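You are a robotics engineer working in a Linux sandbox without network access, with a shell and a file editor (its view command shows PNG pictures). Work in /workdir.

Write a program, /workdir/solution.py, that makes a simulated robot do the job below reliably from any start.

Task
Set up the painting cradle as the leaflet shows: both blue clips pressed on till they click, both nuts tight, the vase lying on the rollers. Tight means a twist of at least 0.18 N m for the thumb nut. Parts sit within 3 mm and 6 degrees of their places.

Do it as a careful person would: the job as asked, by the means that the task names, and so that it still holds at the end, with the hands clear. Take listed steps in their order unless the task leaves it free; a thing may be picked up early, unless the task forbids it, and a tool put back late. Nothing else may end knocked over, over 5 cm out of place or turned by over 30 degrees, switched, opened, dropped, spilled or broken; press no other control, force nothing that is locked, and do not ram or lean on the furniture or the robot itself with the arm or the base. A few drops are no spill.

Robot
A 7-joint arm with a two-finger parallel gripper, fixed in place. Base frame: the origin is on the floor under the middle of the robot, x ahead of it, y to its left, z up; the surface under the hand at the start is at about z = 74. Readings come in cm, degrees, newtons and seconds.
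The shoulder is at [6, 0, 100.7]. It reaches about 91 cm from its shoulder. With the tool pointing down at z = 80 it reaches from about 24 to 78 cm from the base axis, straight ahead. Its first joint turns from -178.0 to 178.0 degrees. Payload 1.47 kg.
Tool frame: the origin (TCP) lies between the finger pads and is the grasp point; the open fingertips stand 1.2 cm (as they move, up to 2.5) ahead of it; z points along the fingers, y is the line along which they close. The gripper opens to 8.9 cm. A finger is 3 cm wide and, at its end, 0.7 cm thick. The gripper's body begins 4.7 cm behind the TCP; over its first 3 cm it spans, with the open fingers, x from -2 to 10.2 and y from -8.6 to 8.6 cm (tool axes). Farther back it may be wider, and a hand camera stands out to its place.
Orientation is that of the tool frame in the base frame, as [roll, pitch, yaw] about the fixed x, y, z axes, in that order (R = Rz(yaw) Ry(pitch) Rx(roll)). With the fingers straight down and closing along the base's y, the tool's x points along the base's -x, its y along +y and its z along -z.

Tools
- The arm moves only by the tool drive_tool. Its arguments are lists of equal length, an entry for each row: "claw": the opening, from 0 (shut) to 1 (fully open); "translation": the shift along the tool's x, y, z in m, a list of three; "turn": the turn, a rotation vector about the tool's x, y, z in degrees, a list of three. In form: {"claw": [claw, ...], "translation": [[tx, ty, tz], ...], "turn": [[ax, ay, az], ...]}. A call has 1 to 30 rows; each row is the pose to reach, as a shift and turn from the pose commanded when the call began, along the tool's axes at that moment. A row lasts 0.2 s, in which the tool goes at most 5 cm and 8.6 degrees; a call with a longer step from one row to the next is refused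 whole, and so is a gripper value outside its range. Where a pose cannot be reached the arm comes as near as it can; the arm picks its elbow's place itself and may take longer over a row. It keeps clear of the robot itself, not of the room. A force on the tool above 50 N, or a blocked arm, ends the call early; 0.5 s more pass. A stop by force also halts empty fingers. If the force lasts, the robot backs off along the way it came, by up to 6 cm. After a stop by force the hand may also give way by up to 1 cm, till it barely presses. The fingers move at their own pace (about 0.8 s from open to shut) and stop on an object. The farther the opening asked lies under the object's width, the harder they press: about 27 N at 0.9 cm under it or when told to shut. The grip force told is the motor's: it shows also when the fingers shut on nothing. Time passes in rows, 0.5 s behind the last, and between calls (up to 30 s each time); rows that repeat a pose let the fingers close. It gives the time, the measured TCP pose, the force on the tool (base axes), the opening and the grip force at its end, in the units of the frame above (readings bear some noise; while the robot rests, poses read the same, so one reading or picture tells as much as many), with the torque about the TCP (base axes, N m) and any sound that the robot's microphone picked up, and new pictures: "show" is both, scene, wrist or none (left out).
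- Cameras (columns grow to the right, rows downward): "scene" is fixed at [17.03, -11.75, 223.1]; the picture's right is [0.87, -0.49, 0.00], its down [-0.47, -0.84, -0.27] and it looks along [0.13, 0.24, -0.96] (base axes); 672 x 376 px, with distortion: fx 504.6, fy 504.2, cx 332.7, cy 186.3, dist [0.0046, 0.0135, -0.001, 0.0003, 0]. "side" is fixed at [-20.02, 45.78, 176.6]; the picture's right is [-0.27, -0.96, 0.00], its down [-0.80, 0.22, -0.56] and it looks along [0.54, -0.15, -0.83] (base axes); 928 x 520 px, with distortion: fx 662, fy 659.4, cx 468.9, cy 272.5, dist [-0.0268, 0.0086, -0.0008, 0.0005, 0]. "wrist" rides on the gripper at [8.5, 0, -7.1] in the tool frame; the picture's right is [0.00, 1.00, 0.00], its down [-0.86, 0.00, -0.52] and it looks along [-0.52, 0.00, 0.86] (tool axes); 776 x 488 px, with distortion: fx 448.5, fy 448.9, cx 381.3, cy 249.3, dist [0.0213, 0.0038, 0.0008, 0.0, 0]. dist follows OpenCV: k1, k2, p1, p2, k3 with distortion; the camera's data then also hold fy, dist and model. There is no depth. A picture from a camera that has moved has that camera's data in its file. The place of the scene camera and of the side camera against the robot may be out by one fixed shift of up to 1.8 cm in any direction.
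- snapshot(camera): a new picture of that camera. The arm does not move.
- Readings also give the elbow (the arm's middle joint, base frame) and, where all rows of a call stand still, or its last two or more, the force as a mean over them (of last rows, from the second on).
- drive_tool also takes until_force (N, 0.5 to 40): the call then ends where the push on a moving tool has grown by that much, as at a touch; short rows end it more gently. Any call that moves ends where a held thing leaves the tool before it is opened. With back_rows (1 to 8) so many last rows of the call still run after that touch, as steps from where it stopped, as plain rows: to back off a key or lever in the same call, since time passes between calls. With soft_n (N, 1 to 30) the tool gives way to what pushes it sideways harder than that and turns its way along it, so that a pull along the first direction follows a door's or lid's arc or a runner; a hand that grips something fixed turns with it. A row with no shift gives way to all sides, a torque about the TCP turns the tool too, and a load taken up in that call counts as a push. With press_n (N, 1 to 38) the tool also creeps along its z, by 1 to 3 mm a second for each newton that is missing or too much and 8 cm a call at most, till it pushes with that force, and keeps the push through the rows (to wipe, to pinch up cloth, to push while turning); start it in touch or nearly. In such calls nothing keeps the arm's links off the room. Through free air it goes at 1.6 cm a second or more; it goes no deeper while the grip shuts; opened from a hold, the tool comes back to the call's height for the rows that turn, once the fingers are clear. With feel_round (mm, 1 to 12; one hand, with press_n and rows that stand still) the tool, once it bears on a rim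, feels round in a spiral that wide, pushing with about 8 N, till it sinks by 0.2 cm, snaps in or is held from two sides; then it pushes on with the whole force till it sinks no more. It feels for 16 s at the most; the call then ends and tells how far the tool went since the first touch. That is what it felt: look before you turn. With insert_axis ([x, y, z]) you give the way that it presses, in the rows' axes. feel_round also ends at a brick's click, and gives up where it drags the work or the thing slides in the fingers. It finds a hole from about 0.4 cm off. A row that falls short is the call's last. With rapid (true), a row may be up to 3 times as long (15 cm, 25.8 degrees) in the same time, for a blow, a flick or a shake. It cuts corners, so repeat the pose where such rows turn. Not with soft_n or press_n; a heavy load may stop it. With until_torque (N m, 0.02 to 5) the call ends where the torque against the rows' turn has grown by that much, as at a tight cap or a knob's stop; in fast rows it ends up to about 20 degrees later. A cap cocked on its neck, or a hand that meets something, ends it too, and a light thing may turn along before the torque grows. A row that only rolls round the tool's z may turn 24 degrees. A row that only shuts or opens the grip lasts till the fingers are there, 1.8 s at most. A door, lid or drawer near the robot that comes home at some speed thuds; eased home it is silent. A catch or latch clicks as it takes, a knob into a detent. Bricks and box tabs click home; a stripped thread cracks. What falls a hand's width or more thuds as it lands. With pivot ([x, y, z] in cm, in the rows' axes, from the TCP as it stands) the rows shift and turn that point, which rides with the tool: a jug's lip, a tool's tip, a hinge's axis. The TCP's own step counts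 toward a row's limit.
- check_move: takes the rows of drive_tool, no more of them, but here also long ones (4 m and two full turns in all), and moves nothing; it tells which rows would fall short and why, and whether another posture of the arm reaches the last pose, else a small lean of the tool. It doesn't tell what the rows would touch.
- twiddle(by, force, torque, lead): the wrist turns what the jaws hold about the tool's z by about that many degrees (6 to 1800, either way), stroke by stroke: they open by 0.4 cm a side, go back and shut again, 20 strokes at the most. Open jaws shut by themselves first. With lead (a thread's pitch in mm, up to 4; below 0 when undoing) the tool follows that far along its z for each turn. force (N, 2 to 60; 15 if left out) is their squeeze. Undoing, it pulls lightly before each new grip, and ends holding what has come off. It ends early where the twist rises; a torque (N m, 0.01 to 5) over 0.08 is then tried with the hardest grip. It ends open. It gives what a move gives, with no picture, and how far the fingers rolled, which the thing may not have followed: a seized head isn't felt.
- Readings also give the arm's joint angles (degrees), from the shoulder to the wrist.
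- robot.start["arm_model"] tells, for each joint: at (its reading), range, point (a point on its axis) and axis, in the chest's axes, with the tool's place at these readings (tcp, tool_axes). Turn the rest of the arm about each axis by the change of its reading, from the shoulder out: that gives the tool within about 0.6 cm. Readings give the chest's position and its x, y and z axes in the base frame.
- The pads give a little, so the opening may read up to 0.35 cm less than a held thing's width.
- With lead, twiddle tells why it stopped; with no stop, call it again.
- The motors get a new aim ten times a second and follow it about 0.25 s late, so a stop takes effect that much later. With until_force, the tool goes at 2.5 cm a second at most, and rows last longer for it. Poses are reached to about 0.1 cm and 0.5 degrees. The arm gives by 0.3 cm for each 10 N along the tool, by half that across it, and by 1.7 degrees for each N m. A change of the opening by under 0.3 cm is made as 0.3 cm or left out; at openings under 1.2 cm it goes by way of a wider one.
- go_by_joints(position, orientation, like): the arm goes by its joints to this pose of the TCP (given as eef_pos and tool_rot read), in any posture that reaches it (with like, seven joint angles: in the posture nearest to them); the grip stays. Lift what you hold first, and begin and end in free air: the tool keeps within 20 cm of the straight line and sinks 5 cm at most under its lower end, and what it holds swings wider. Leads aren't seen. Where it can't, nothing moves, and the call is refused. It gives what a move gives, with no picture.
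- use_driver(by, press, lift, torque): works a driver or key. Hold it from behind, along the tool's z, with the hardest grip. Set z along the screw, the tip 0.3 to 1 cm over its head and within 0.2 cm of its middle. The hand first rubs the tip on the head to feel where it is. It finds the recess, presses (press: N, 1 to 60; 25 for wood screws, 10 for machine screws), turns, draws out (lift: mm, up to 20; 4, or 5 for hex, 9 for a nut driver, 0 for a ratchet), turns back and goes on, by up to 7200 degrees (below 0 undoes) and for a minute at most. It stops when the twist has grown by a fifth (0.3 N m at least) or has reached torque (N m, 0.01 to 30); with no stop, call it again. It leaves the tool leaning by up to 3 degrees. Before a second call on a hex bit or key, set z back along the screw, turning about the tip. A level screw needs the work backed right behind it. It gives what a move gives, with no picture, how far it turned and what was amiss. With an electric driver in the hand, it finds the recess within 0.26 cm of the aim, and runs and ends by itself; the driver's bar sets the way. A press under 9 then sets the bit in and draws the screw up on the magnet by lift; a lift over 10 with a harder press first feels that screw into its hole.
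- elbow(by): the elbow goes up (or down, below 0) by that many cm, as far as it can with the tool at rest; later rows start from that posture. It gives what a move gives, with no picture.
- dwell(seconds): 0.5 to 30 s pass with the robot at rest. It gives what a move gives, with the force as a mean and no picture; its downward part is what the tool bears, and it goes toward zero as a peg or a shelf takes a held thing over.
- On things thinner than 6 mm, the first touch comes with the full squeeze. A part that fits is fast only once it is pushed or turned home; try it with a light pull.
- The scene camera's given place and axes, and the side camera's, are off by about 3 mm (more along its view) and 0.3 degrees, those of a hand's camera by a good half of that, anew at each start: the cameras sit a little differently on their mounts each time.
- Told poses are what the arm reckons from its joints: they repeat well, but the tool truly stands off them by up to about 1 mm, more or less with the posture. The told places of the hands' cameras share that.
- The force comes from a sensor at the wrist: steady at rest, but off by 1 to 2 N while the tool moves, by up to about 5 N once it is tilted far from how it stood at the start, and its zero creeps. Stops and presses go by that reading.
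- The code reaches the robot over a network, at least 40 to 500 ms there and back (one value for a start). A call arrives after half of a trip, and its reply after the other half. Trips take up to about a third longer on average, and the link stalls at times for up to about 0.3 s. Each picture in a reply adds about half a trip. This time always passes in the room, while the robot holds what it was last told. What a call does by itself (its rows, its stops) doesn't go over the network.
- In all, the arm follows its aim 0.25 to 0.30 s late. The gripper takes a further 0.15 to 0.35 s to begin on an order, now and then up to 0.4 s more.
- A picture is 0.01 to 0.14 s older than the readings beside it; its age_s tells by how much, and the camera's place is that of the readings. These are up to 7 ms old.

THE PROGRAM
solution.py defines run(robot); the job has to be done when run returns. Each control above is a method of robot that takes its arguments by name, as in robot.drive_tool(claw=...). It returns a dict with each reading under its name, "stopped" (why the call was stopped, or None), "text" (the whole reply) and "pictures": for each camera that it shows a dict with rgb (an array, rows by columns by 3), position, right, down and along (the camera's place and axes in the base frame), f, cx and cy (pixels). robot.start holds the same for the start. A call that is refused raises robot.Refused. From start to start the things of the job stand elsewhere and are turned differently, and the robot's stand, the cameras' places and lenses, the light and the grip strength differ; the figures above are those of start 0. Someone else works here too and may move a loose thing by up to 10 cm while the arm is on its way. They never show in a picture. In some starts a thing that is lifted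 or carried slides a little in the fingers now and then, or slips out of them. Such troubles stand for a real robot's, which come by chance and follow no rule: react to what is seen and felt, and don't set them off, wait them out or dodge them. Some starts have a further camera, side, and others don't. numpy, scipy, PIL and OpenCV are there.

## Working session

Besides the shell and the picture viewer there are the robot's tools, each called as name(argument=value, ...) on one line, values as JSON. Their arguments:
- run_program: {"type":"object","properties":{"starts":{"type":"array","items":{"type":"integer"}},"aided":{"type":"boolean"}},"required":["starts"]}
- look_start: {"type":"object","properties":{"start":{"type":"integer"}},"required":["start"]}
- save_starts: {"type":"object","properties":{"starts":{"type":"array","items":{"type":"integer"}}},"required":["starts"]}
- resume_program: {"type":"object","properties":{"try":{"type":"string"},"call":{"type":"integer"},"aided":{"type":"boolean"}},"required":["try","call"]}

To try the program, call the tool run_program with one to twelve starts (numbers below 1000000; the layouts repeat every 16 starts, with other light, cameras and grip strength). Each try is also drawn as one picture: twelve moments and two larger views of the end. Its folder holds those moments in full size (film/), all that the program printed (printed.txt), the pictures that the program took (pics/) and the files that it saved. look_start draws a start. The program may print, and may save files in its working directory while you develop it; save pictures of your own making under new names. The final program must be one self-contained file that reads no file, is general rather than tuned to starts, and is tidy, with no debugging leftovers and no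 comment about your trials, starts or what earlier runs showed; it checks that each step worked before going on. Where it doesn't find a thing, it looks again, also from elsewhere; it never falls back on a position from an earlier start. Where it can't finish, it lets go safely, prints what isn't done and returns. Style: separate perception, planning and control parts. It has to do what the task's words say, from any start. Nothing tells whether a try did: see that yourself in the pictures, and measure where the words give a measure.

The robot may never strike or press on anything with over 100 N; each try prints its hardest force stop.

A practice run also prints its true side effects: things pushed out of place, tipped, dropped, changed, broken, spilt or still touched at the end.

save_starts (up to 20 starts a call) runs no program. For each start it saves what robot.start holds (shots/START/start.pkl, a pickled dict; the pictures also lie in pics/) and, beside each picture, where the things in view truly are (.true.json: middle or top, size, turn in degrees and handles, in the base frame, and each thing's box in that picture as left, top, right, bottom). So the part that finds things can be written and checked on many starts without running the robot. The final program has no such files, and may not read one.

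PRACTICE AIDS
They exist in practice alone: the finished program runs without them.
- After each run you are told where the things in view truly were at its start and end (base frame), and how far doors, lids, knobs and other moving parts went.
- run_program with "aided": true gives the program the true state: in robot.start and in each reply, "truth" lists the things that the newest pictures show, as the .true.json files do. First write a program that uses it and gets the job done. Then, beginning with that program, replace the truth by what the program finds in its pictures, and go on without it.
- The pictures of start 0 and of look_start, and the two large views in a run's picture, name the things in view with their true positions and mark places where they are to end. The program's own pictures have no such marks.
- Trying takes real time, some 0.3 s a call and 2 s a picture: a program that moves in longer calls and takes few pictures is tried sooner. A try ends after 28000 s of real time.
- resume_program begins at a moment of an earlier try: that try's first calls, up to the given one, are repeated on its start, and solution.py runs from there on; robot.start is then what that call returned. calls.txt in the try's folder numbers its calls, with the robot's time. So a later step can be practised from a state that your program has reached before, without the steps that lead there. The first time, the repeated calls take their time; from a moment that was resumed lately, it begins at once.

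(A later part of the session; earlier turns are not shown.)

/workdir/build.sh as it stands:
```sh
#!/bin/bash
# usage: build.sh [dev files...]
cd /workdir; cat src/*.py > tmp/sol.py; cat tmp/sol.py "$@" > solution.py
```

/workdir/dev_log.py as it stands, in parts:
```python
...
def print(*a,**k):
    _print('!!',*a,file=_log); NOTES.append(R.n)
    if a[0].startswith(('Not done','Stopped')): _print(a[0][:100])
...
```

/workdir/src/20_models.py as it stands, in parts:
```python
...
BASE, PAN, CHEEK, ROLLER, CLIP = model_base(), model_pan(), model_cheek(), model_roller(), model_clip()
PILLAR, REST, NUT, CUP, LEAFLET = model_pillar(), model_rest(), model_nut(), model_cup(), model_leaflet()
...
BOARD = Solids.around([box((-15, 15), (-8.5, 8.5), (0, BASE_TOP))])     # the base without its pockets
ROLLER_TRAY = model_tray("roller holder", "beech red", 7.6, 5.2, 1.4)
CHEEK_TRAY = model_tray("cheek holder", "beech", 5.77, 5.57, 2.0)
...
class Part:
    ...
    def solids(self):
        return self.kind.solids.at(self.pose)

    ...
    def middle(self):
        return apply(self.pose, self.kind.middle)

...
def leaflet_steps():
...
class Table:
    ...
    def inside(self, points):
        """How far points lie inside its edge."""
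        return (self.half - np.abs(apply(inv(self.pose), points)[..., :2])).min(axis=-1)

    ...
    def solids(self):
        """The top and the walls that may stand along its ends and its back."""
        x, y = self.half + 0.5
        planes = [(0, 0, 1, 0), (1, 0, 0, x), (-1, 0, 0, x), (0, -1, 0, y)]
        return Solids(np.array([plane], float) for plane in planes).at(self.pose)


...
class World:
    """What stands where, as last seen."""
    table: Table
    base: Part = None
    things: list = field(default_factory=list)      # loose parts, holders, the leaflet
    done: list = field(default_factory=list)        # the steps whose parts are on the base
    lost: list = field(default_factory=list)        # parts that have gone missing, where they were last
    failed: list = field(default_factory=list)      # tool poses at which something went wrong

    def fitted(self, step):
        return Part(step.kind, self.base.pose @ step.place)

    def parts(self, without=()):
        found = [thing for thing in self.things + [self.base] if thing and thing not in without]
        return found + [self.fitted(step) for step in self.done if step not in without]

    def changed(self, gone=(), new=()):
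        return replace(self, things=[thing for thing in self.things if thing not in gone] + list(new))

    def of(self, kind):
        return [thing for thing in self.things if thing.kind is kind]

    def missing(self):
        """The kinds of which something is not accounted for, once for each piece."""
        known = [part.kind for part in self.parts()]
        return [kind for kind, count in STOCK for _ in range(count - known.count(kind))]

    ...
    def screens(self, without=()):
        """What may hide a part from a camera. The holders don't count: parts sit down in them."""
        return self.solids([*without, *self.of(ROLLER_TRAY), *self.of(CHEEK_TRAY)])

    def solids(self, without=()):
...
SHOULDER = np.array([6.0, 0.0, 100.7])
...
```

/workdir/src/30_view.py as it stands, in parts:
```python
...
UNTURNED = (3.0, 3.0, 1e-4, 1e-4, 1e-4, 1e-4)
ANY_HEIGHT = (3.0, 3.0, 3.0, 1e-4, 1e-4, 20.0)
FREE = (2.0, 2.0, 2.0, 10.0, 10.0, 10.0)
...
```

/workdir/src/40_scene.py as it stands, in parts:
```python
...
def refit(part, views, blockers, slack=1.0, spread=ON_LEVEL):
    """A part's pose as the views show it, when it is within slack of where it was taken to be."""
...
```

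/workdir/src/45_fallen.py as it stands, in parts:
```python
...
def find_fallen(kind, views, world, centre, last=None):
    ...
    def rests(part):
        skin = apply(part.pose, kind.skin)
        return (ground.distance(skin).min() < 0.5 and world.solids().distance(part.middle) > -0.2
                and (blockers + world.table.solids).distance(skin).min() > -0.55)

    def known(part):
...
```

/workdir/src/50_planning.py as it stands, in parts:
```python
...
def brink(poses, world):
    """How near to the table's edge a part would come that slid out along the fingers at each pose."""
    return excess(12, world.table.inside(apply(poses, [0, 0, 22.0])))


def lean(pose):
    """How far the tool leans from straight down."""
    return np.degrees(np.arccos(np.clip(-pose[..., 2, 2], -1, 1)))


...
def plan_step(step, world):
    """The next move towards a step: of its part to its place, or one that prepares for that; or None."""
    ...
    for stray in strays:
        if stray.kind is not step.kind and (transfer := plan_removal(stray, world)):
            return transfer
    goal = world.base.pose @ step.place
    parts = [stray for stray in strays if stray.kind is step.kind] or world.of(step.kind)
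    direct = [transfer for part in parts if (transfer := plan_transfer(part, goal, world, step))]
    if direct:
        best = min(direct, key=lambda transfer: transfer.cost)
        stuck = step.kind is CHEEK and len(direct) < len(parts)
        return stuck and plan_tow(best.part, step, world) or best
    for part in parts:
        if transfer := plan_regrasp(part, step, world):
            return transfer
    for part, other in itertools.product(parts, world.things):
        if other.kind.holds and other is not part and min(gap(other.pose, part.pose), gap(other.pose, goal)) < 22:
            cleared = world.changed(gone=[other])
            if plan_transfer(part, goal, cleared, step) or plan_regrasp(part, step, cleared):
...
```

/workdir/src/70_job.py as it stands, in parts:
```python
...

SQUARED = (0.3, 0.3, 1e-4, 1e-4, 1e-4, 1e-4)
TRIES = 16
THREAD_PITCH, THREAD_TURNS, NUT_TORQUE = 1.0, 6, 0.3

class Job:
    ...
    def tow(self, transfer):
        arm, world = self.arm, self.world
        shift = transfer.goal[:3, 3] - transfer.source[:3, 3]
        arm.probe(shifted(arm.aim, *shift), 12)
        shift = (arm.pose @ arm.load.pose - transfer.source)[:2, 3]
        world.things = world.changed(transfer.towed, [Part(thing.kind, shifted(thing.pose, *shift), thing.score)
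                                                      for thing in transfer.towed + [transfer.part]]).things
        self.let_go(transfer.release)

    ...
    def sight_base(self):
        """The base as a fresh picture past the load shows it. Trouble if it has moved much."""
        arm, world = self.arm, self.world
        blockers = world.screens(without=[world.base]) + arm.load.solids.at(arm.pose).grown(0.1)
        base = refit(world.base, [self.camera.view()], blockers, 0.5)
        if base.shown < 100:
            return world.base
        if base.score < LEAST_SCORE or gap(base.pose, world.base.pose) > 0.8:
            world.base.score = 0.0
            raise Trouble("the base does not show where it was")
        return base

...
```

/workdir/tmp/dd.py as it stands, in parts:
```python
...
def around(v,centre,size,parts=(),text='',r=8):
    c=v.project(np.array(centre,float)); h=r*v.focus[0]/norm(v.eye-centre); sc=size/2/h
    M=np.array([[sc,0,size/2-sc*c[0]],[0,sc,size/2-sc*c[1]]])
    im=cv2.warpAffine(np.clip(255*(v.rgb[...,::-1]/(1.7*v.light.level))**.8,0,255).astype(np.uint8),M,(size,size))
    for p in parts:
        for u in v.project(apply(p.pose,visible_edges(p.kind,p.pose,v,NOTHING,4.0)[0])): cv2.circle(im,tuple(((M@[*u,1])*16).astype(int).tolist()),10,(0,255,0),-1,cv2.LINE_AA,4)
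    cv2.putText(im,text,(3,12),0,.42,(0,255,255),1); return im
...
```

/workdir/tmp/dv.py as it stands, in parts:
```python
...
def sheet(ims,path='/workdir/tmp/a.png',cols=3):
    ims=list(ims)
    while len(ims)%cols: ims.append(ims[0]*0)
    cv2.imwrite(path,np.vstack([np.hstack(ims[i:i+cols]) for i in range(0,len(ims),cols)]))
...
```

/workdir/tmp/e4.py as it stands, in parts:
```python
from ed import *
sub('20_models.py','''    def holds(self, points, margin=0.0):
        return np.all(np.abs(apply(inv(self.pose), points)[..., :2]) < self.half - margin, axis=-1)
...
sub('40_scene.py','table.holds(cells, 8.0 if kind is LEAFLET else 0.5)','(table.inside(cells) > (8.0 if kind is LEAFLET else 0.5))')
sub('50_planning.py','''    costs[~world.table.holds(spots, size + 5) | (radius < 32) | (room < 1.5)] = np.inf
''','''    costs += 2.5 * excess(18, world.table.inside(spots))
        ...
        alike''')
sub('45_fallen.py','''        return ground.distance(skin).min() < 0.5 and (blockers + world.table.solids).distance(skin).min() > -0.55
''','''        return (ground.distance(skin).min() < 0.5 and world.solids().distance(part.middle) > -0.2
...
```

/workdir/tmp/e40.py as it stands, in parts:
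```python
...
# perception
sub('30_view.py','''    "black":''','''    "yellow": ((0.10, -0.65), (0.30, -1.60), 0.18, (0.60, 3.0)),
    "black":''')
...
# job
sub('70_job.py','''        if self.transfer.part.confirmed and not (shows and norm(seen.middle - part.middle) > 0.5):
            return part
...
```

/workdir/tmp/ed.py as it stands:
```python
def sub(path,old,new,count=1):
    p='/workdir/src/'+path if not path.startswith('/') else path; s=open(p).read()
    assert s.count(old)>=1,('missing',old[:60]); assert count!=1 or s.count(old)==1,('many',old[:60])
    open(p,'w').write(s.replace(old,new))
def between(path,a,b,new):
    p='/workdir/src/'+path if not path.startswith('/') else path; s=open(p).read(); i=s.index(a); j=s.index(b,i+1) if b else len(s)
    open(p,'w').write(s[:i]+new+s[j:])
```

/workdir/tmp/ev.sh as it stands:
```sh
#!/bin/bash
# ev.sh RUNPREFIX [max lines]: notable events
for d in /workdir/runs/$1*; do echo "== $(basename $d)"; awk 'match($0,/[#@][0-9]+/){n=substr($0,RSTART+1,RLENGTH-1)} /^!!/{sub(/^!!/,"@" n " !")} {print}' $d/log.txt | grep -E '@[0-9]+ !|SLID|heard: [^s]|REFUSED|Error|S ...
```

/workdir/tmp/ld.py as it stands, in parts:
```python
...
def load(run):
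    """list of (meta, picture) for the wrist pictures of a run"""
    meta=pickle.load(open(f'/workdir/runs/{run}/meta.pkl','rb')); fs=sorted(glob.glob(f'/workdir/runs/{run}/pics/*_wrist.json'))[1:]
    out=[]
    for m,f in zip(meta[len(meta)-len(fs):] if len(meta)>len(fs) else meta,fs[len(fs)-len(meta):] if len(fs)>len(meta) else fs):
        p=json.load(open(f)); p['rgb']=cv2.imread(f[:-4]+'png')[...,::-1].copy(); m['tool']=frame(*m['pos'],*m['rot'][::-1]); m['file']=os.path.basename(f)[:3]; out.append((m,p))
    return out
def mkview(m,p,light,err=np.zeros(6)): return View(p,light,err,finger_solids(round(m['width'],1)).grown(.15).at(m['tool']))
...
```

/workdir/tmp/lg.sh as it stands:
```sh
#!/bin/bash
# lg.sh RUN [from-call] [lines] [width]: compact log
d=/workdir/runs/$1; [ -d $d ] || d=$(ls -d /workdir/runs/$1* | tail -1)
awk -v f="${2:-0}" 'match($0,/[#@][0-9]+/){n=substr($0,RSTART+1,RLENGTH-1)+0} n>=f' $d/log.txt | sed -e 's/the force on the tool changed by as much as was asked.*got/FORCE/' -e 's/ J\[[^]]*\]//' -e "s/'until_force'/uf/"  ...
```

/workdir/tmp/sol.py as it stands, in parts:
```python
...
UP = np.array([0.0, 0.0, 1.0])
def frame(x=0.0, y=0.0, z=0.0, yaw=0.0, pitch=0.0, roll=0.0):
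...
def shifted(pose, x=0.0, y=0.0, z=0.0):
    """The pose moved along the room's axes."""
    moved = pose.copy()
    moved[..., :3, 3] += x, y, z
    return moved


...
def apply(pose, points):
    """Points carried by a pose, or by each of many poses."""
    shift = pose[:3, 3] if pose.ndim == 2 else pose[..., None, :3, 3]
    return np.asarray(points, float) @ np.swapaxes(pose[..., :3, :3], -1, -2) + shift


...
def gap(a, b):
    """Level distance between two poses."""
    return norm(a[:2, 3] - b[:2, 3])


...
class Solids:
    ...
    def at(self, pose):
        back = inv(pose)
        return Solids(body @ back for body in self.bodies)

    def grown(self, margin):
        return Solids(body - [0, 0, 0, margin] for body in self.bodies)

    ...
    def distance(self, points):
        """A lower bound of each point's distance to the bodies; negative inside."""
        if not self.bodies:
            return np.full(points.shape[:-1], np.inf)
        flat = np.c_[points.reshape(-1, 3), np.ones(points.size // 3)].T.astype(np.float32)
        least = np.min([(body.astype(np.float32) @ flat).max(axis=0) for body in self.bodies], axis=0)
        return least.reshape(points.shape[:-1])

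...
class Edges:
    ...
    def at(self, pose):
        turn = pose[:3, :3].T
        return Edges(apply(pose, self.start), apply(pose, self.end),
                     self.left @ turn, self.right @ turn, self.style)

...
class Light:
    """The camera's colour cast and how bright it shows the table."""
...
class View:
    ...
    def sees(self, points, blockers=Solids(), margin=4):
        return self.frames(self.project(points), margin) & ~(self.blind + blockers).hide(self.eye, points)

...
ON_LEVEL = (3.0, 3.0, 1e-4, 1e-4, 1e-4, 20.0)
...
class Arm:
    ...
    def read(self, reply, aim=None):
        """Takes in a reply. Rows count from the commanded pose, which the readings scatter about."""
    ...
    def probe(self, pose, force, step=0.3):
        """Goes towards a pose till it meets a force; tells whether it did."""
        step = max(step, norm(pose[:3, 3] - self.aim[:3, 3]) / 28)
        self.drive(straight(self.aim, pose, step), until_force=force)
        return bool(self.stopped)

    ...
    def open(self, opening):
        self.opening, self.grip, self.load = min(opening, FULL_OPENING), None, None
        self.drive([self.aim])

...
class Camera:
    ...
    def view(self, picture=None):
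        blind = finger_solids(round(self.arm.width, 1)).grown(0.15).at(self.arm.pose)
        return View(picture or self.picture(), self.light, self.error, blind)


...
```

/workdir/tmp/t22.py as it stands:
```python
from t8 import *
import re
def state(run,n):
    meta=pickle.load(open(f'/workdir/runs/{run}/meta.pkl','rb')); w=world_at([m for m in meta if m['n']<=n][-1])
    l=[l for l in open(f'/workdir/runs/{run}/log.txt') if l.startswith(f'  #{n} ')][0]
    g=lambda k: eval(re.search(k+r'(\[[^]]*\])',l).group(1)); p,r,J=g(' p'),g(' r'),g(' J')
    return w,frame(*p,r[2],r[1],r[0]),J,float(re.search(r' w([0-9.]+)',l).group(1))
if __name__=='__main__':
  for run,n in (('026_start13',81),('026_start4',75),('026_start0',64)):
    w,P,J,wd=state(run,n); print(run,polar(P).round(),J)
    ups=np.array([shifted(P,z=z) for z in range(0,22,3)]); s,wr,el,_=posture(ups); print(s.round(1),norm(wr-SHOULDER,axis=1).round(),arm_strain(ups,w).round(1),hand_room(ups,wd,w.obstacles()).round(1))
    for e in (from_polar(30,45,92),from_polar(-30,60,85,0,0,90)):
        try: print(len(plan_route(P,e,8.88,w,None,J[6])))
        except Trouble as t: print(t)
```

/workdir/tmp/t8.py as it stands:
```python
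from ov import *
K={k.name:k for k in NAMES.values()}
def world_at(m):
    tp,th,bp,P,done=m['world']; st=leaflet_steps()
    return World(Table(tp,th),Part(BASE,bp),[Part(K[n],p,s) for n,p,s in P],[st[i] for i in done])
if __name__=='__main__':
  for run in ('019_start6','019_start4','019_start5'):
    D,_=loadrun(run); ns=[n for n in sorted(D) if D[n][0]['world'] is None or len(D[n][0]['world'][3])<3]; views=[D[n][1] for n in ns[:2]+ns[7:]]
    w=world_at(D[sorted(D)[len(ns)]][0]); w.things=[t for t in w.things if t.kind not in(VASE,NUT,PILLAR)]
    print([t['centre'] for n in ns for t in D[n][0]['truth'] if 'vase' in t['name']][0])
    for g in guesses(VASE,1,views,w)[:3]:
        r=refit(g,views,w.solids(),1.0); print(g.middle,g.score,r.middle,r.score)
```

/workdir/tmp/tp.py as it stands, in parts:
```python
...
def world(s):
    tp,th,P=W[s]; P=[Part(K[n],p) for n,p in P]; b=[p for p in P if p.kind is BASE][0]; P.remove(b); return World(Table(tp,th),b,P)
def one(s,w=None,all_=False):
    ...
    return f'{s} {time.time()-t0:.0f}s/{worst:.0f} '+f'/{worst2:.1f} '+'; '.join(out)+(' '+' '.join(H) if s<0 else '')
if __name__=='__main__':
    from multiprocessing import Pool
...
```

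```bash
cd /workdir/tmp; export OMP_NUM_THREADS=1 OPENBLAS_NUM_THREADS=1; cat > e5.py <<'EOF'
from ed import *
sub('50_planning.py','apply(poses, [0, 0, 22.0])','poses[..., :3, 3] + 22 * poses[..., :3, 2]')
sub('45_fallen.py','''        return (ground.distance(skin).min() < 0.5 and world.solids().distance(part.middle) > -0.2
                and (blockers + world.table.solids).distance(skin).min() > -0.55)
''','''        return (ground.distance(skin).min() < 0.5 and (blockers + world.table.solids).distance(skin).min() > -0.55
                and all(holder.solids.distance(part.middle) > -0.2 for holder in world.holders()))
''')
sub('20_models.py','''        return self.solids([*without, *self.of(ROLLER_TRAY), *self.of(CHEEK_TRAY)])
''','''        return self.solids([*without, *self.holders()])
''')
sub('20_models.py','''    def missing(self):''','''    def holders(self):
        return self.of(ROLLER_TRAY) + self.of(CHEEK_TRAY)

    def missing(self):''')
EOF
python e5.py; cd ..; ./build.sh dev_log.py; cd tmp; cat > t44.py <<'EOF'
from t22 import *
import time
w,P,J,wd=state('032_start50',96); st=leaflet_steps()[2]
for k in range(4):
    t=time.time(); tr=plan_step(st,w); a,b=tr.source@tr.grasp,tr.goal@tr.grasp
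    print(f'{time.time()-t:.0f}s',tr.cost,tr.part.middle.round(),Part(CHEEK,tr.goal).middle.round(),lean(a).round(),lean(b).round(),a[:3,2].round(1),b[:3,2].round(1),brink(a,w).round(),brink(b,w).round())
    if tr.step: break
    w=w.changed([tr.part],[Part(CHEEK,tr.goal)])
EOF
python t44.py; python tp.py; cd ..; tmp/lg.sh 032_start69 300 22 170 | grep -v "^  #"
```

```text
0 14s/3 /0.2 
1 12s/2 /0.2 nut r73 t20/20 x0 c1.7 STAGE
2 16s/2 /0.4 clip r86 t35/35 x2 c6.4 STAGE
3 21s/8 /0.3 cheek r85 t35/35 x4 c7.7 TOW[-4.  0.  0.]
4 15s/2 /0.2 nut r31 t5/5 x0 c2.6 STAGE
5 14s/2 /0.3 
6 15s/2 /0.2 clip r80 t30/30 x-2 c4.8 STAGE
8 18s/4 /0.2 
9 16s/4 /0.2 nut r77 t25/25 x-0 c2.1 STAGE
10 15s/2 /0.2 
11 14s/2 /0.2 
13 14s/2 /0.3 
14 13s/3 /0.3 
15 10s/1 /0.2 
    @300 sight vase s0.61 n41 d[ 0.13 -0.08  0.    0.    0.    0.  ] err[-0.01 -0.11  0.22] -0.0 tilt0
> put @304 vase cost3.6 lean45/45 open7.6/6.4
    @307 INHAND vase off[-0.2  -0.07  0.14] tilt90 SLID
    @307 sight_base cradle base s0.60 n223 d[-1.69  1.61 -0.   -0.   -0.   -0.31] err[-1.61  1.66  0.22] -0.3 tilt0
! put @307 Trouble: the base does not show where it was
!! vase: the base does not show where it was
> set_down @307 vase cost3.6 lean45/45 open7.6/6.4
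    @313 NEWPLACE half painted vase [64.3, 12.6, 80.0] yaw-17.0 tilt0Traceback (most recent call last):
  File "/workdir/tmp/t44.py", line 3, in <module>
    w,P,J,wd=state('032_start50',96); st=leaflet_steps()[2]
             ~~~~~^^^^^^^^^^^^^^^^^^
  File "/workdir/tmp/t22.py", line 5, in state
    l=[l for l in open(f'/workdir/runs/{run}/log.txt') if l.startswith(f'  #{n} ')][0]
      ~~~~~~~~~~~~~~~~~~~~~~~~~~~~~~~~~~~~~~~~~~~~~~~~~~~~~~~~~~~~~~~~~~~~~~~~~~~~~^^^
IndexError: list index out of range
```

```bash
cd /workdir/tmp; export OMP_NUM_THREADS=1 OPENBLAS_NUM_THREADS=1; cat ld.py | head -30; sed -i "s/w,P,J,wd=state('032_start50',96);/w=world_at([m for m in pickle.load(open('\/workdir\/runs\/032_start50\/meta.pkl','rb')) if m['n']==96][0]);/" t44.py; python t44.py; cat > t45.py <<'EOF'
from dd import *
for run in sorted(os.path.basename(d) for d in glob.glob('/workdir/runs/03[02]*')):
    if run=='032_start50': continue
    ns=[int(l.split()[0][1:]) for l in open(f'/workdir/runs/{run}/log.txt') if 'sight_base' in l and '@' in l]
    cc,l,e,mount=pickle.load(open(f"/workdir/runs/{run}/cam.pkl",'rb')); L=Light(cc,l); out=[]
    meta=pickle.load(open(f'/workdir/runs/{run}/meta.pkl','rb'))
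    if len(meta)>160: continue
    for m,p in load(run):
        if m['n'] in ns and m['held']:
            w=world_at(m); v=mkview(m,p,L,e); P=frame(*m['pos'],*m['rot'][::-1])
            bl=w.screens(without=[w.base])+Part(K[m['held'][0]],m['held'][1]).solids.at(P).grown(.1)
            r=[refit(w.base,[v],bl,.5,s) for s in (ON_LEVEL,(.05,.05,1e-4,1e-4,1e-4,.3))]
            if r[0].shown>=100 and (gap(r[0].pose,w.base.pose)>.2 or min(x.score for x in r)<.5): out.append(f"{m['held'][0][-4:]} n{r[0].shown} "+' '.join(f'{gap(x.pose,w.base.pose):.2f}/{x.score:.2f}' for x in r))
    print(run,out)
EOF
python t45.py
```

```text
import sys; sys.path.insert(0,'/workdir/tmp')
from tw import *
import glob,os
def load(run):
    """list of (meta, picture) for the wrist pictures of a run"""
    meta=pickle.load(open(f'/workdir/runs/{run}/meta.pkl','rb')); fs=sorted(glob.glob(f'/workdir/runs/{run}/pics/*_wrist.json'))[1:]
    out=[]
    for m,f in zip(meta[len(meta)-len(fs):] if len(meta)>len(fs) else meta,fs[len(fs)-len(meta):] if len(fs)>len(meta) else fs):
        p=json.load(open(f)); p['rgb']=cv2.imread(f[:-4]+'png')[...,::-1].copy(); m['tool']=frame(*m['pos'],*m['rot'][::-1]); m['file']=os.path.basename(f)[:3]; out.append((m,p))
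    return out
def mkview(m,p,light,err=np.zeros(6)): return View(p,light,err,finger_solids(round(m['width'],1)).grown(.15).at(m['tool']))
def truth_of(data):
    T={}
    for m,p in data:
        for t in m['truth'] or []:
            T[(t['name'],tuple(np.round(np.array(t['centre'])/1.5)))]=t
    P=[]
    for t in T.values():
        q=part_of(t)
        if not any(o.kind is q.kind and gap(o.pose,q.pose)<1 for o in P): P.append(q)
    return P
SURV=[os.path.basename(d) for d in sorted(glob.glob('/workdir/runs/00[67]_start*'),key=lambda d:int(d.split('start')[1])) if os.path.exists(d+'/meta.pkl')]
19s 3.100015415548655 [57. 41. 75.] [ 41. -20.  75.] 0.0 0.0 [-0.  0. -1.] [ 0. -0. -1.] 0.0 0.0
10s 5.231222937999582 [ 41. -20.  75.] [ 55. -22.  79.] 35.0 55.0 [-0.5  0.3 -0.8] [-0.3 -0.7 -0.6] 4.0 12.0
0s 5.816947661062843 [ 55. -22.  79.] [49. 15. 78.] 55.0 35.0 [ 0.7 -0.3 -0.6] [-0.6  0.  -0.8] 3.0 2.0
030_start48 []
030_start49 []
030_start50 [' nut n191 0.24/0.89 0.24/0.89']
030_start55 []
030_start56 []
032_start54 ['clip n209 0.22/0.82 0.07/0.81', ' nut n212 0.27/0.91 0.26/0.92']
032_start55 ['rest n127 0.24/0.91 0.23/0.93']
032_start69 ['ller n292 0.58/0.56 0.03/0.58', 'vase n220 2.43/0.72 0.02/0.59']
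032_start73 []
032_start74 ['rest n149 0.33/0.75 0.02/0.76']
```

```bash
cd /workdir/tmp; cat > e6.py <<'EOF'
from ed import *
sub('70_job.py','''        base = refit(world.base, [self.camera.view()], blockers, 0.5)
''','''        base = refit(world.base, [self.camera.view()], blockers, 0.5, STEADY)
''')
sub('70_job.py','''SQUARED = (0.3, 0.3, 1e-4, 1e-4, 1e-4, 1e-4)
''','')
sub('30_view.py','''ANY_HEIGHT =''','''SQUARED = (0.3, 0.3, 1e-4, 1e-4, 1e-4, 1e-4)
STEADY = (0.05, 0.05, 1e-4, 1e-4, 1e-4, 0.3)
ANY_HEIGHT =''')
EOF
python e6.py; cd ..; ./build.sh dev_log.py
```

```text
(no output)
```

run_program(starts=[68,75,76,77,78,79], aided=true)

```text
start 68: the program ran to its end; ended at 1035 s after 311 calls; force stops 0; side effects: none; picture: runs/034_start68/film.png
truly, at the start (base frame, cm): cradle base middle [47.0, -3.0, 79.0], turned -90.0 degrees; drip pan middle [55.8, -27.7, 74.9], turned 90.0 degrees; slotted cheek middle [68.2, 25.1, 78.0], turned -71.0 degrees; rubber roller middle [44.1, 22.7, 76.2], turned -90.0 degrees; rest pillar middle [71.4, -38.4, 76.9], turned -70.0 degrees; slotted cheek middle [70.1, 19.4, 78.0], turned -71.0 degrees; rubber roller middle [49.8, 22.7, 76.2], turned -90.0 degrees; rest pillar middle [66.1, -41.9, 76.9], turned 86.0 degrees; hand rest middle [31.1, 6.6, 74.6], turned 110.0 degrees; brush cup middle [39.2, -30.9, 76.4], turned 1.0 degrees; half painted vase middle [32.4, -20.7, 80.0], turned 13.0 degrees; keeper clip middle [45.9, 48.3, 74.9], turned 102.0 degrees; thumb nut middle [34.0, -14.4, 74.9], turned -81.0 degrees; keeper clip middle [33.1, 27.9, 74.9], turned 116.0 degrees; thumb nut middle [39.7, -24.6, 74.9], turned 159.0 degrees; roller holder middle [46.9, 22.7, 74.7],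 turned -90.0 degrees
truly, at the end (base frame, cm): cradle base middle [47.0, -3.0, 79.0], turned -90.0 degrees; drip pan middle [49.2, -3.1, 75.9], turned 90.0 degrees; slotted cheek middle [49.2, 4.4, 78.2], turned -90.0 degrees; rubber roller middle [46.9, -3.0, 79.6], turned -90.0 degrees; rest pillar middle [40.7, -13.9, 78.9], turned 3.0 degrees; slotted cheek middle [49.1, -10.6, 78.2], turned -90.0 degrees; rubber roller middle [51.4, -3.0, 79.6], turned -90.0 degrees; rest pillar middle [40.8, 8.0, 78.9], turned -177.0 degrees; hand rest middle [40.8, -3.0, 82.4], turned 90.0 degrees; brush cup middle [51.0, -15.2, 77.4], turned -23.0 degrees; half painted vase middle [49.2, -2.9, 82.7], turned 180.0 degrees; keeper clip middle [49.2, 4.4, 80.7], turned 90.0 degrees; thumb nut middle [40.8, -14.0, 83.9], turned -106.0 degrees; keeper clip middle [49.1, -10.6, 80.7], turned 90.0 degrees; thumb nut middle [40.8, 8.0, 83.9], turned -158.0 degrees; leaflet middle [72.3, -8.8, 87.3], turned -90.0 degrees
notes [311]

start 75: the program ran to its end; ended at 1337 s after 425 calls; force stops 0; side effects: none; picture: runs/034_start75/film.png
truly, at the start (base frame, cm): cradle base middle [42.4, 38.2, 79.0], turned -45.0 degrees; drip pan middle [67.5, -1.5, 74.9], turned 89.0 degrees; slotted cheek middle [31.8, 76.6, 78.0], turned -44.0 degrees; rubber roller middle [14.0, 47.9, 75.4], turned 78.0 degrees; rest pillar middle [80.6, 25.0, 76.9], turned -6.0 degrees; slotted cheek middle [36.1, 72.5, 78.0], turned -44.0 degrees; rubber roller middle [26.7, 59.5, 76.2], turned -43.0 degrees; rest pillar middle [51.8, 12.1, 76.9], turned 114.0 degrees; hand rest middle [30.7, 29.6, 74.6], turned -52.0 degrees; brush cup middle [45.6, 15.5,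 76.4], turned 49.0 degrees; half painted vase middle [84.5, 16.1, 80.0], turned 133.0 degrees; keeper clip middle [12.7, 64.3, 74.9], turned -47.0 degrees; thumb nut middle [58.1, 22.6, 74.9], turned -12.0 degrees; keeper clip middle [4.1, 57.1, 74.9], turned 16.0 degrees; thumb nut middle [55.8, 4.7, 74.9], turned 56.0 degrees; roller holder middle [24.8, 57.4, 74.7], turned -43.0 degrees
truly, at the end (base frame, cm): cradle base middle [42.4, 38.2, 79.0], turned -45.0 degrees; drip pan middle [44.0, 39.7, 75.9], turned 135.0 degrees; slotted cheek middle [49.3, 34.4, 78.2], turned -45.0 degrees; rubber roller middle [42.5, 38.2, 79.6], turned 135.0 degrees; rest pillar middle [45.8, 26.1, 78.9], turned -69.0 degrees; slotted cheek middle [38.7, 45.1, 78.2], turned -45.0 degrees; rubber roller middle [45.5, 41.3, 79.6], turned -45.0 degrees; rest pillar middle [30.2, 41.5, 78.9], turned 157.0 degrees; hand rest middle [38.0, 33.8, 82.4], turned -45.0 degrees; brush cup middle [53.8, 32.5, 77.4], turned 89.0 degrees; half painted vase middle [43.9, 39.9, 82.8], turned 45.0 degrees; keeper clip middle [49.3, 34.4, 80.7], turned -45.0 degrees; thumb nut middle [30.3, 41.6, 83.9], turned 75.0 degrees; keeper clip middle [38.7, 45.1, 80.7], turned -45.0 degrees; thumb nut middle [45.8, 26.0, 83.9], turned -15.0 degrees; leaflet middle [59.2, 55.4, 87.3], turned -48.0 degrees
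notes [51, 169, 258, 325, 344, 425]

start 76: the program ran to its end; ended at 992 s after 322 calls; force stops 0; side effects: none; picture: runs/034_start76/film.png
truly, at the start (base frame, cm): cradle base middle [57.0, 2.0, 79.0], turned -90.0 degrees; drip pan middle [59.9, -42.3, 74.9], turned -5.0 degrees; slotted cheek middle [72.0, 34.0, 78.0], turned -85.0 degrees; rubber roller middle [54.3, 27.2, 76.2], turned -94.0 degrees; rest pillar middle [43.9, -20.7, 76.9], turned -3.0 degrees; slotted cheek middle [72.5, 28.0, 78.0], turned -85.0 degrees; rubber roller middle [51.3, 55.4, 75.4], turned 158.0 degrees; rest pillar middle [48.2, -29.6, 76.9], turned -30.0 degrees; hand rest middle [44.5, 5.8, 74.6], turned -92.0 degrees; brush cup middle [61.3, -21.0, 76.4], turned -72.0 degrees; half painted vase middle [74.0, -33.4, 80.0], turned -54.0 degrees; keeper clip middle [57.0, 42.1, 74.9], turned -150.0 degrees; thumb nut middle [69.0, -9.7, 74.9], turned 72.0 degrees; keeper clip middle [45.9, 40.6, 74.9], turned 107.0 degrees; thumb nut middle [52.9, -31.8, 74.9], turned 5.0 degrees; roller holder middle [57.1, 27.0, 74.7], turned -94.0 degrees
truly, at the end (base frame, cm): cradle base middle [57.0, 2.0, 79.0], turned -90.0 degrees; drip pan middle [59.3, 2.1, 75.9], turned -90.0 degrees; slotted cheek middle [59.1, -5.5, 78.2], turned -90.0 degrees; rubber roller middle [57.0, 2.0, 79.6], turned -90.0 degrees; rest pillar middle [50.9, -9.0, 78.9], turned -10.0 degrees; slotted cheek middle [59.2, 9.5, 78.2], turned -90.0 degrees; rubber roller middle [61.3, 2.0, 79.6], turned 90.0 degrees; rest pillar middle [50.8, 13.0, 78.9], turned 6.0 degrees; hand rest middle [50.9, 2.0, 82.4], turned -90.0 degrees; brush cup middle [61.1, -10.1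, 77.4], turned -114.0 degrees; half painted vase middle [59.2, 2.1, 82.8], turned 0.0 degrees; keeper clip middle [59.1, -5.5, 80.7], turned -90.0 degrees; thumb nut middle [50.8, -9.0, 83.9], turned 15.0 degrees; keeper clip middle [59.2, 9.5, 80.7], turned 90.0 degrees; thumb nut middle [50.8, 13.0, 83.9], turned 114.0 degrees; leaflet middle [81.9, 2.0, 87.3], turned -90.0 degrees
notes [187, 322]

start 77: the program ran to its end; ended at 1071 s after 337 calls; force stops 0; side effects: none; picture: runs/034_start77/film.png
truly, at the start (base frame, cm): cradle base middle [52.0, 2.0, 79.0], turned -90.0 degrees; drip pan middle [53.2, -42.5, 74.9], turned 167.0 degrees; slotted cheek middle [69.3, 31.0, 78.0], turned -82.0 degrees; rubber roller middle [37.1, 39.6, 75.4], turned -112.0 degrees; rest pillar middle [37.8, -23.5, 76.9], turned -128.0 degrees; slotted cheek middle [70.2, 25.1, 78.0], turned -82.0 degrees; rubber roller middle [55.4, 33.1, 76.2], turned -93.0 degrees; rest pillar middle [55.3, -33.4, 76.9], turned -55.0 degrees; hand rest middle [34.6, 8.8, 74.6], turned -95.0 degrees; brush cup middle [36.2, -33.7, 76.4], turned -16.0 degrees; half painted vase middle [44.3, -19.9, 80.0], turned 3.0 degrees; keeper clip middle [74.2, 43.1, 74.9], turned -74.0 degrees; thumb nut middle [61.1, -35.7, 74.9], turned -175.0 degrees; keeper clip middle [43.7, 21.6, 74.9], turned -90.0 degrees; thumb nut middle [51.6, -27.5, 74.9], turned -21.0 degrees; leaflet middle [74.5, -4.2, 87.3], turned -89.0 degrees
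truly, at the end (base frame, cm): cradle base middle [52.0, 2.0, 79.0], turned -90.0 degrees; drip pan middle [54.2, 1.9, 75.9], turned 90.0 degrees; slotted cheek middle [54.2, 9.5, 78.2], turned -90.0 degrees; rubber roller middle [56.4, 2.1, 79.6], turned -90.0 degrees; rest pillar middle [45.7, -9.0, 78.9], turned -128.0 degrees; slotted cheek middle [54.2, -5.5, 78.2], turned -90.0 degrees; rubber roller middle [52.0, 2.0, 79.6], turned -90.0 degrees; rest pillar middle [45.7, 12.9, 78.9], turned -6.0 degrees; hand rest middle [45.8, 2.0, 82.4], turned -90.0 degrees; brush cup middle [56.1, -10.1, 77.4], turned -34.0 degrees; half painted vase middle [54.2, 2.1, 82.7], turned 180.0 degrees; keeper clip middle [54.2, -5.5, 80.7], turned 90.0 degrees; thumb nut middle [45.8, -9.0, 83.9], turned 112.0 degrees; keeper clip middle [54.2, 9.5, 80.7], turned -89.0 degrees; thumb nut middle [45.8, 13.0, 83.9], turned 76.0 degrees; leaflet middle [74.5, -4.2, 87.3], turned -89.0 degrees
notes [65, 168, 337]

start 78: the program ran to its end; ended at 1066 s after 311 calls; force stops 0; side effects: none; picture: runs/034_start78/film.png
truly, at the start (base frame, cm): cradle base middle [42.4, 31.1, 79.0], turned -45.0 degrees; drip pan middle [85.6, 20.7, 74.9], turned 168.0 degrees; slotted cheek middle [29.7, 67.4, 78.0], turned -33.0 degrees; rubber roller middle [24.3, 78.5, 75.4], turned 56.0 degrees; rest pillar middle [86.7, 4.0, 76.9], turned -150.0 degrees; slotted cheek middle [34.7, 64.2, 78.0], turned -33.0 degrees; rubber roller middle [25.0, 51.7, 76.2], turned -42.0 degrees; rest pillar middle [41.6, 9.0, 76.9], turned -15.0 degrees; hand rest middle [24.9, 26.6, 74.6], turned -57.0 degrees; brush cup middle [59.9, 15.6, 76.4], turned 145.0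 degrees; half painted vase middle [69.3, 15.0, 80.0], turned 60.0 degrees; keeper clip middle [-1.7, 63.0, 74.9], turned 65.0 degrees; thumb nut middle [47.6, 10.5, 74.9], turned 68.0 degrees; keeper clip middle [6.3, 58.1, 74.9], turned -40.0 degrees; thumb nut middle [64.8, -6.5, 74.9], turned -172.0 degrees; roller holder middle [23.2, 49.6, 74.7], turned -42.0 degrees
truly, at the end (base frame, cm): cradle base middle [42.4, 31.1, 79.0], turned -45.0 degrees; drip pan middle [43.9, 32.6, 75.9], turned 135.0 degrees; slotted cheek middle [38.6, 38.0, 78.2], turned -45.0 degrees; rubber roller middle [45.4, 34.3, 79.6], turned 135.0 degrees; rest pillar middle [45.7, 19.0, 78.9], turned -37.0 degrees; slotted cheek middle [49.2, 27.4, 78.2], turned -45.0 degrees; rubber roller middle [42.3, 31.2, 79.6], turned -45.0 degrees; rest pillar middle [30.2, 34.5, 78.9], turned 38.0 degrees; hand rest middle [37.9, 26.8, 82.4], turned -45.0 degrees; brush cup middle [53.8, 25.4, 77.4], turned 85.0 degrees; half painted vase middle [43.8, 32.8, 82.8], turned 45.0 degrees; keeper clip middle [49.2, 27.4, 80.7], turned 135.0 degrees; thumb nut middle [45.8, 19.0, 83.9], turned 15.0 degrees; keeper clip middle [38.6, 38.0, 80.7], turned -45.0 degrees; thumb nut middle [30.2, 34.5, 83.9], turned -55.0 degrees; leaflet middle [57.2, 47.3, 87.3], turned -44.0 degrees
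notes [212, 311]

start 79: the program ran to its end; ended at 1199 s after 358 calls; force stops 0; side effects: none; picture: runs/034_start79/film.png
truly, at the start (base frame, cm): cradle base middle [42.4, 38.2, 79.0], turned -45.0 degrees; drip pan middle [69.6, 8.0, 74.9], turned 48.0 degrees; slotted cheek middle [29.3, 75.9, 78.0], turned -47.0 degrees; rubber roller middle [17.4, 49.7, 75.4], turned -59.0 degrees; rest pillar middle [79.9, 37.1, 76.9], turned 90.0 degrees; slotted cheek middle [33.4, 71.6, 78.0], turned -47.0 degrees; rubber roller middle [26.4, 58.9, 76.2], turned -44.0 degrees; rest pillar middle [40.8, 21.9, 76.9], turned -11.0 degrees; hand rest middle [24.0, 30.7, 74.6], turned 132.0 degrees; brush cup middle [69.2, 19.2, 76.4], turned 171.0 degrees; half painted vase middle [64.7, 28.4, 80.0], turned 38.0 degrees; keeper clip middle [13.1, 69.8, 74.9], turned 142.0 degrees; thumb nut middle [54.0, 43.5, 74.9], turned -27.0 degrees; keeper clip middle [4.0, 73.0, 74.9], turned 52.0 degrees; thumb nut middle [58.6, 19.8, 74.9], turned -171.0 degrees
truly, at the end (base frame, cm): cradle base middle [42.4, 38.2, 79.0], turned -45.0 degrees; drip pan middle [43.9, 39.8, 75.9], turned 135.0 degrees; slotted cheek middle [49.3, 34.5, 78.2], turned -45.0 degrees; rubber roller middle [42.4, 38.3, 79.6], turned -45.0 degrees; rest pillar middle [45.9, 26.0, 78.9], turned 162.0 degrees; slotted cheek middle [38.7, 45.1, 78.2], turned -45.0 degrees; rubber roller middle [45.5, 41.4, 79.6], turned -45.0 degrees; rest pillar middle [30.3, 41.5, 78.9], turned 31.0 degrees; hand rest middle [38.0, 33.8, 82.4], turned 135.0 degrees; brush cup middle [53.7, 32.4, 77.4], turned 129.0 degrees; half painted vase middle [44.0, 39.8, 82.7], turned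 45.0 degrees; keeper clip middle [38.7, 45.1, 80.7], turned 135.0 degrees; thumb nut middle [45.8, 26.0, 83.9], turned 0.0 degrees; keeper clip middle [49.3, 34.5, 80.7], turned 135.0 degrees; thumb nut middle [30.3, 41.6, 83.9], turned -79.0 degrees; leaflet middle [60.0, 55.8, 87.3], turned -45.0 degrees
notes [150, 170, 358]
```

```bash
cd /workdir; ls runs/034_start79 | head -20; cat runs/034_start79/printed.txt | head -5 | cut -c1-200; tmp/ev.sh 034 16 90
```

```text
calls.txt
cam.pkl
film
film.png
log.txt
meta.pkl
pics
printed.txt
solution.py
notes [150, 170, 358]
== 034_start68

== 034_start75
@51 ! pan: the part has left the fingers|@64 25s FOUND pan [54.39 30.25 76.99] mytilt0 s0.86 err[-0.01 0.05 0.09] 0.3 tilt0|@169 ! clip does not show where it was|@179 12s FOUND clip [17.99 71.47 74.95] mytilt0 s0.94 err[-0.01 0.07 0.05] 0.0 tilt0|@258 ! hand rest: the part has left the fingers|@271 28s FOUND hand rest [28.57 29.7 74.69] mytilt0 s0.72 err[-0.03 0. 0.09] 0.0 tilt180|@325 ! cup does not show where it was|@336 8s FOUND cup [45.64 15.54 76.51] mytilt0 s0.73 confirmed err[0.04 0.04 0.11] 0.0 tilt|@344 ! cup: the part has left the fingers|@357 7s FOUND cup [44.67 20.19 75.83] mytilt90 s0.78 err[0.07 0.09 0.03] -0.0 tilt90|@357 plan_step took 9s
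== 034_start76
@67 INHAND cheek off[-0.06 0.03 0.49] tilt2 SLID|@170 INHAND clip off[-0.08 0.01 0.33] tilt1 SLID|@187 ! pillar: the part has left the fingers|@200 7s FOUND pillar [ 48. -28.57 76.99] mytilt0 s0.94 err[ 0. -0.07 0.09] -0.0 tilt0
== 034_start77
@65 ! cheek: the part has left the fingers|@77 22s FOUND cheek [69.34 30.97 77.87] mytilt0 s0.72 err[ 0.04 -0.03 -0.13] 0.3 tilt0|@168 ! clip does not show where it was|@178 12s FOUND clip [50.96 19.93 74.92] mytilt0 s0.92 err[-0.04 0.03 0.02] -0.2 tilt0
== 034_start78
@50 INHAND pan off[-0.11 0.19 0.2 ] tilt0 SLID|@212 ! hand rest: the fingers were held up on the way to the hand rest|@222 29s FOUND hand rest [30.59 22.39 74.68] mytilt0 s0.78 err[-0.11 -0.01 0.08] -0.1 tilt|@296 INHAND vase off[-0. -0.01 0.27] tilt90 SLID
== 034_start79
@150 ! clip: the part has left the fingers|@162 11s FOUND clip [30.44 56.12 76.32] mytilt14 s0.93 err[-0.06 0.12 0.12] -0.3 tilt14|@170 ! clip does not show where it was|@180 12s FOUND clip [30.44 56.12 76.32] mytilt14 s0.95 confirmed err[-0.06 0.12 0.12] -0.3|@320 INHAND vase off[0.04 0.03 0.36] tilt90 SLID
```

```bash
cd /workdir/tmp; export OMP_NUM_THREADS=1 OPENBLAS_NUM_THREADS=1; python - <<'EOF'
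import re
s=open('ld.py').read()
s=s.replace("def load(run):","class Lazy(dict):\n    def __missing__(s,k):\n        if k=='rgb': return cv2.imread(s['png'])[...,::-1].copy()\n        raise KeyError(k)\ndef load(run):")
s=s.replace("p=json.load(open(f)); p['rgb']=cv2.imread(f[:-4]+'png')[...,::-1].copy();","p=Lazy(json.load(open(f))); p['png']=f[:-4]+'png';")
open('ld.py','w').write(s)
EOF
grep -E "rest" ../runs/034_start75/log.txt | grep -v pillar | cut -c1-140 | head -20; cat > t46.py <<'EOF'
from dd import *
run='034_start75'
cc,l,e,mount=pickle.load(open(f"/workdir/runs/{run}/cam.pkl",'rb')); L=Light(cc,l); ims=[]
for m,p in load(run):
    if 250<=m['n']<=282:
        t=[t for t in m['truth'] if t['name']=='hand rest']
        if not t: continue
        t=t[0]; v=mkview(m,p,L,e); ax=frame(yaw=t['yaw'])[:3,0]
        for s in (1,-1):
            c=np.array(t['centre'])+s*11*ax+.5*UP
            if v.sees(c[None])[0] and norm(v.eye-c)<30: ims.append((norm(v.eye-c),around(v,c,250,[],f"{m['n']} t{t['tilt']}",r=2.6),t['tilt']))
sheet([i[1] for i in sorted([i for i in ims if i[2]<90],key=lambda i:i[0])[:4]+sorted([i for i in ims if i[2]>90],key=lambda i:i[0])[:6]],cols=5)
EOF
python t46.py
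```

```text
    @41 find hand rest [([30.7, 29.6, 74.7], 0.84)]
> take @248 hand rest cost2.0 lean0/0 open5.4/4.2
    @251 sight hand rest s0.59 n274 d[0.07 0.07 0.   0.   0.   0.11] err[0.04 0.05 0.11] 0.2 tilt0
    @254 sight hand rest s0.65 n222 d[ 0.03  0.07 -0.   -0.   -0.    0.26] err[0.07 0.13 0.11] 0.5 tilt0
    @256 take hand rest s0.61 n166 d[ 0.07  0.08 -0.    0.   -0.    0.  ] err[0.12 0.14 0.11] 0.3 tilt0
> put @257 hand rest cost2.0 lean0/0 open5.4/4.2
!! hand rest: the part has left the fingers
> search @260 hand rest hand rest
> look_for @260 hand rest [33.3 30.3 85.2] hand rest
    @263 NEWPLACE hand rest [28.6, 29.7, 74.6] yaw-47.0 tilt180
    @271 review 0s ['hand rest']
    @271 find_fallen 28s FOUND hand rest [28.57 29.7  74.69] mytilt0 s0.72  err[-0.03  0.    0.09] 0.0 tilt180
> take @271 hand rest cost2.2 lean0/0 open5.4/4.2
    @273 sight hand rest s0.70 n272 d[ 0.08  0.06 -0.    0.    0.    0.21] err[0.05 0.06 0.09] 0.3 tilt180
    @276 sight hand rest s0.71 n223 d[-0.05  0.04 -0.    0.    0.    0.06] err[-0.    0.1   0.09] 0.3 tilt180
    @278 take hand rest s0.62 n166 d[ 0.06  0.07 -0.   -0.   -0.    0.  ] err[0.07 0.11 0.09] 0.1 tilt180
> put @279 hand rest cost2.2 lean0/0 open5.4/4.2
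    @281 INHAND hand rest off[ 0.01 -0.12  0.07] tilt180 
    @286 check hand rest s0.76 n269 d[ 0.12 -0.03  0.    0.    0.   -0.22] err[0.09 0.02 0.11] -0.2 tilt180
```

View /workdir/tmp/a.png

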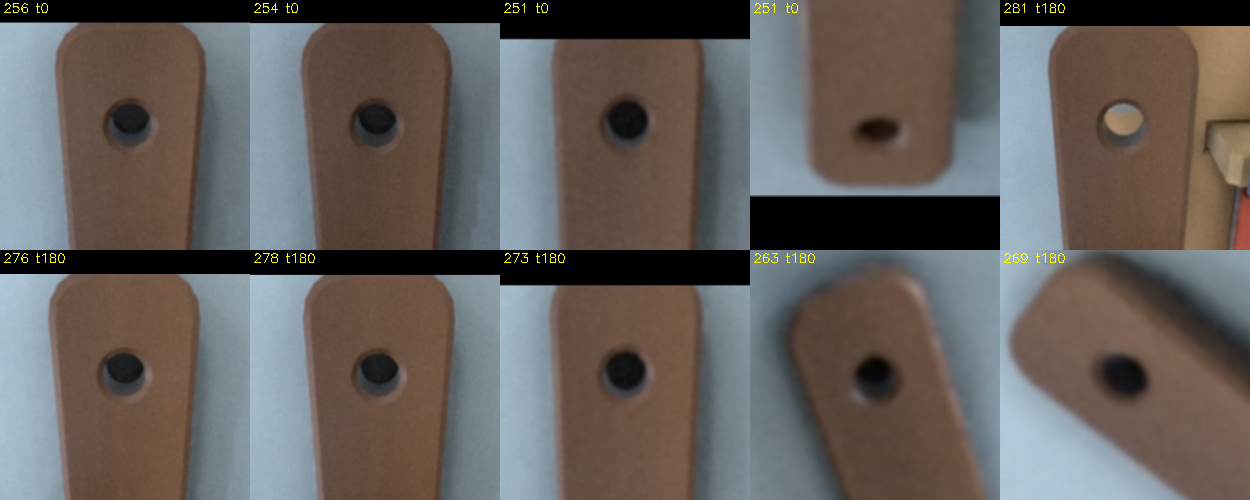

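```bash
cd /workdir; grep -h " twidd" runs/03[24]*/log.txt | sed -e 's/.*J\[[^]]*\] //' -e 's/[0-9]\{3,4\}\(\.[0-9]*\)\?/N/g' | cut -c1-200 | sort | uniq -c | sort -rn | head -8; grep -h " twidd" runs/034_start79/log.txt | cut -c1-420 | head -3; for d in runs/03[24]*; do echo -n "$(grep -c 'heard.*snap' $d/log.txt)/$(grep -c 'tighten RESULT True' $d/log.txt) "; done; grep -h "heard" runs/03[24]*/log.txt | sed -e 's/.*heard: //' -e 's/ |.*//' | sort | uniq -c
```

```text
     26 fingers rolled: N | strokes: 6
     18 fingers rolled: N | strokes: 7
     12 fingers rolled: N | strokes: 4 | stopped: the twist at the wrist rose to the torque asked for
      8 fingers rolled: N | strokes: 3 | stopped: the twist at the wrist rose to the torque asked for
      2 fingers rolled: N | strokes: 5 | stopped: the twist at the wrist rose to the torque asked for
  #276 twidd 0 {'by': 1080,'lead': 1.0,'torque': 0.3} t764 p[30.29,41.65,86.21] r[-179.4,0.9,-45.3] F[0.2,0.3,0.4] w3.84 g0.0 J[43,10,17,124,-3,46,107] fingers rolled: 1080.0 | strokes: 7
  #277 twidd 0 {'by': 1080,'lead': 1.0,'torque': 0.3} t827 p[30.28,41.65,86.05] r[-179.3,0.2,-95.3] F[0.3,0.0,0.4] w3.84 g0.1 J[47,10,13,124,-4,46,158] fingers rolled: 950.0 | strokes: 6
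  #278 twidd 0 {'by': 1080,'lead': 1.0,'torque': 0.3} t852 p[30.23,41.64,86.04] r[-179.7,-0.8,-2.9] F[0.1,0.2,0.3] w3.84 g0.0 J[39,11,22,124,-6,46,68] fingers rolled: 133.0 | strokes: 3 | stopped: the twist at the wrist rose to the torque asked for
0/0 2/2 2/2 2/2 2/2 2/2 2/2 2/2 2/2 2/2 2/2 2/2      22 snap
      2 thud
```

```bash
cd /workdir/tmp; export OMP_NUM_THREADS=1 OPENBLAS_NUM_THREADS=1; cat > e7.py <<'EOF'
from ed import *
sub('20_models.py','''something went wrong
''','''something went wrong
    towed: bool = False                             # the cheeks' holder has been shifted, and has to stay now
''')
sub('50_planning.py','stuck = step.kind is CHEEK and len(direct) < len(parts)','stuck = step.kind is CHEEK and len(direct) < len(parts) and not world.towed')
sub('70_job.py','''        arm.probe(shifted(arm.aim, *shift), 12)
''','''        world.towed = True
        arm.probe(shifted(arm.aim, *shift), 12)
''')
EOF
python e7.py; cd ..; ./build.sh dev_log.py; cd tmp; cat > t47.py <<'EOF'
from tp import *
def shuffled(seed):
    rng=np.random.default_rng(seed); s=sorted(W)[seed%len(W)]; w=world(s)
    for p in list(w.things):
        if not p.kind.holds or p.kind is CHEEK or (p.kind is ROLLER and p.middle[2]>w.table.z+1.9): continue
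        others=w.changed(gone=[p]); S=others.solids()+BOARD.at(w.base.pose)
        for _ in range(200):
            d=rng.uniform(0,12); a=rng.uniform(0,360); c=p.middle+frame(yaw=a)[:3,0]*d
            q=Part(p.kind,frame(*c,rng.uniform(0,360) if p.kind is not REST else rng.uniform(-25,25))@shifted(p.pose,*-p.middle))
            sk=apply(q.pose,q.kind.skin)
            if S.distance(sk).min()>2.0 and w.table.inside(sk).min()>1 and 22<norm((c-SHOULDER)[:2])<81:
                w.things[w.things.index(p)]=q; break
    return s,w
def job(seed):
    s,w=shuffled(seed); r=one(s,w)
    return f'{seed}: {r}' if 'NONE' in r or 'NOLOW' in r or r.count('STAGE')>2 else ''
if __name__=='__main__':
    from multiprocessing import Pool
    for s in Pool(2).imap(job,range(int(sys.argv[1]),int(sys.argv[2]))):
        if s: print(s[:260],flush=True)
EOF
timeout 560 python t47.py 0 56
```

```text
6: 6 16s/2 /0.1 clip r81 t30/30 x-2 c5.0 STAGE; pillar r72 t25/25 x-0 c2.6 NOLOW; nut r44 t10/10 x-0 c1.7 STAGE
12: 14 15s/2 /0.3 drip pan NONE
21: 8 18s/4 /0.2 rubber roller NONE
26: 14 14s/4 /0.2 drip pan NONE
31: 3 21s/8 /0.2 drip pan NONE; cheek r85 t35/35 x4 c7.7 TOW[-4.  0.  0.]
44: 2 19s/2 /0.3 clip r74 t10/10 x0 c2.8 STAGE; clip r81 t30/30 x0 c4.8 STAGE; nut r52 t5/5 x0 c1.6 STAGE
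```

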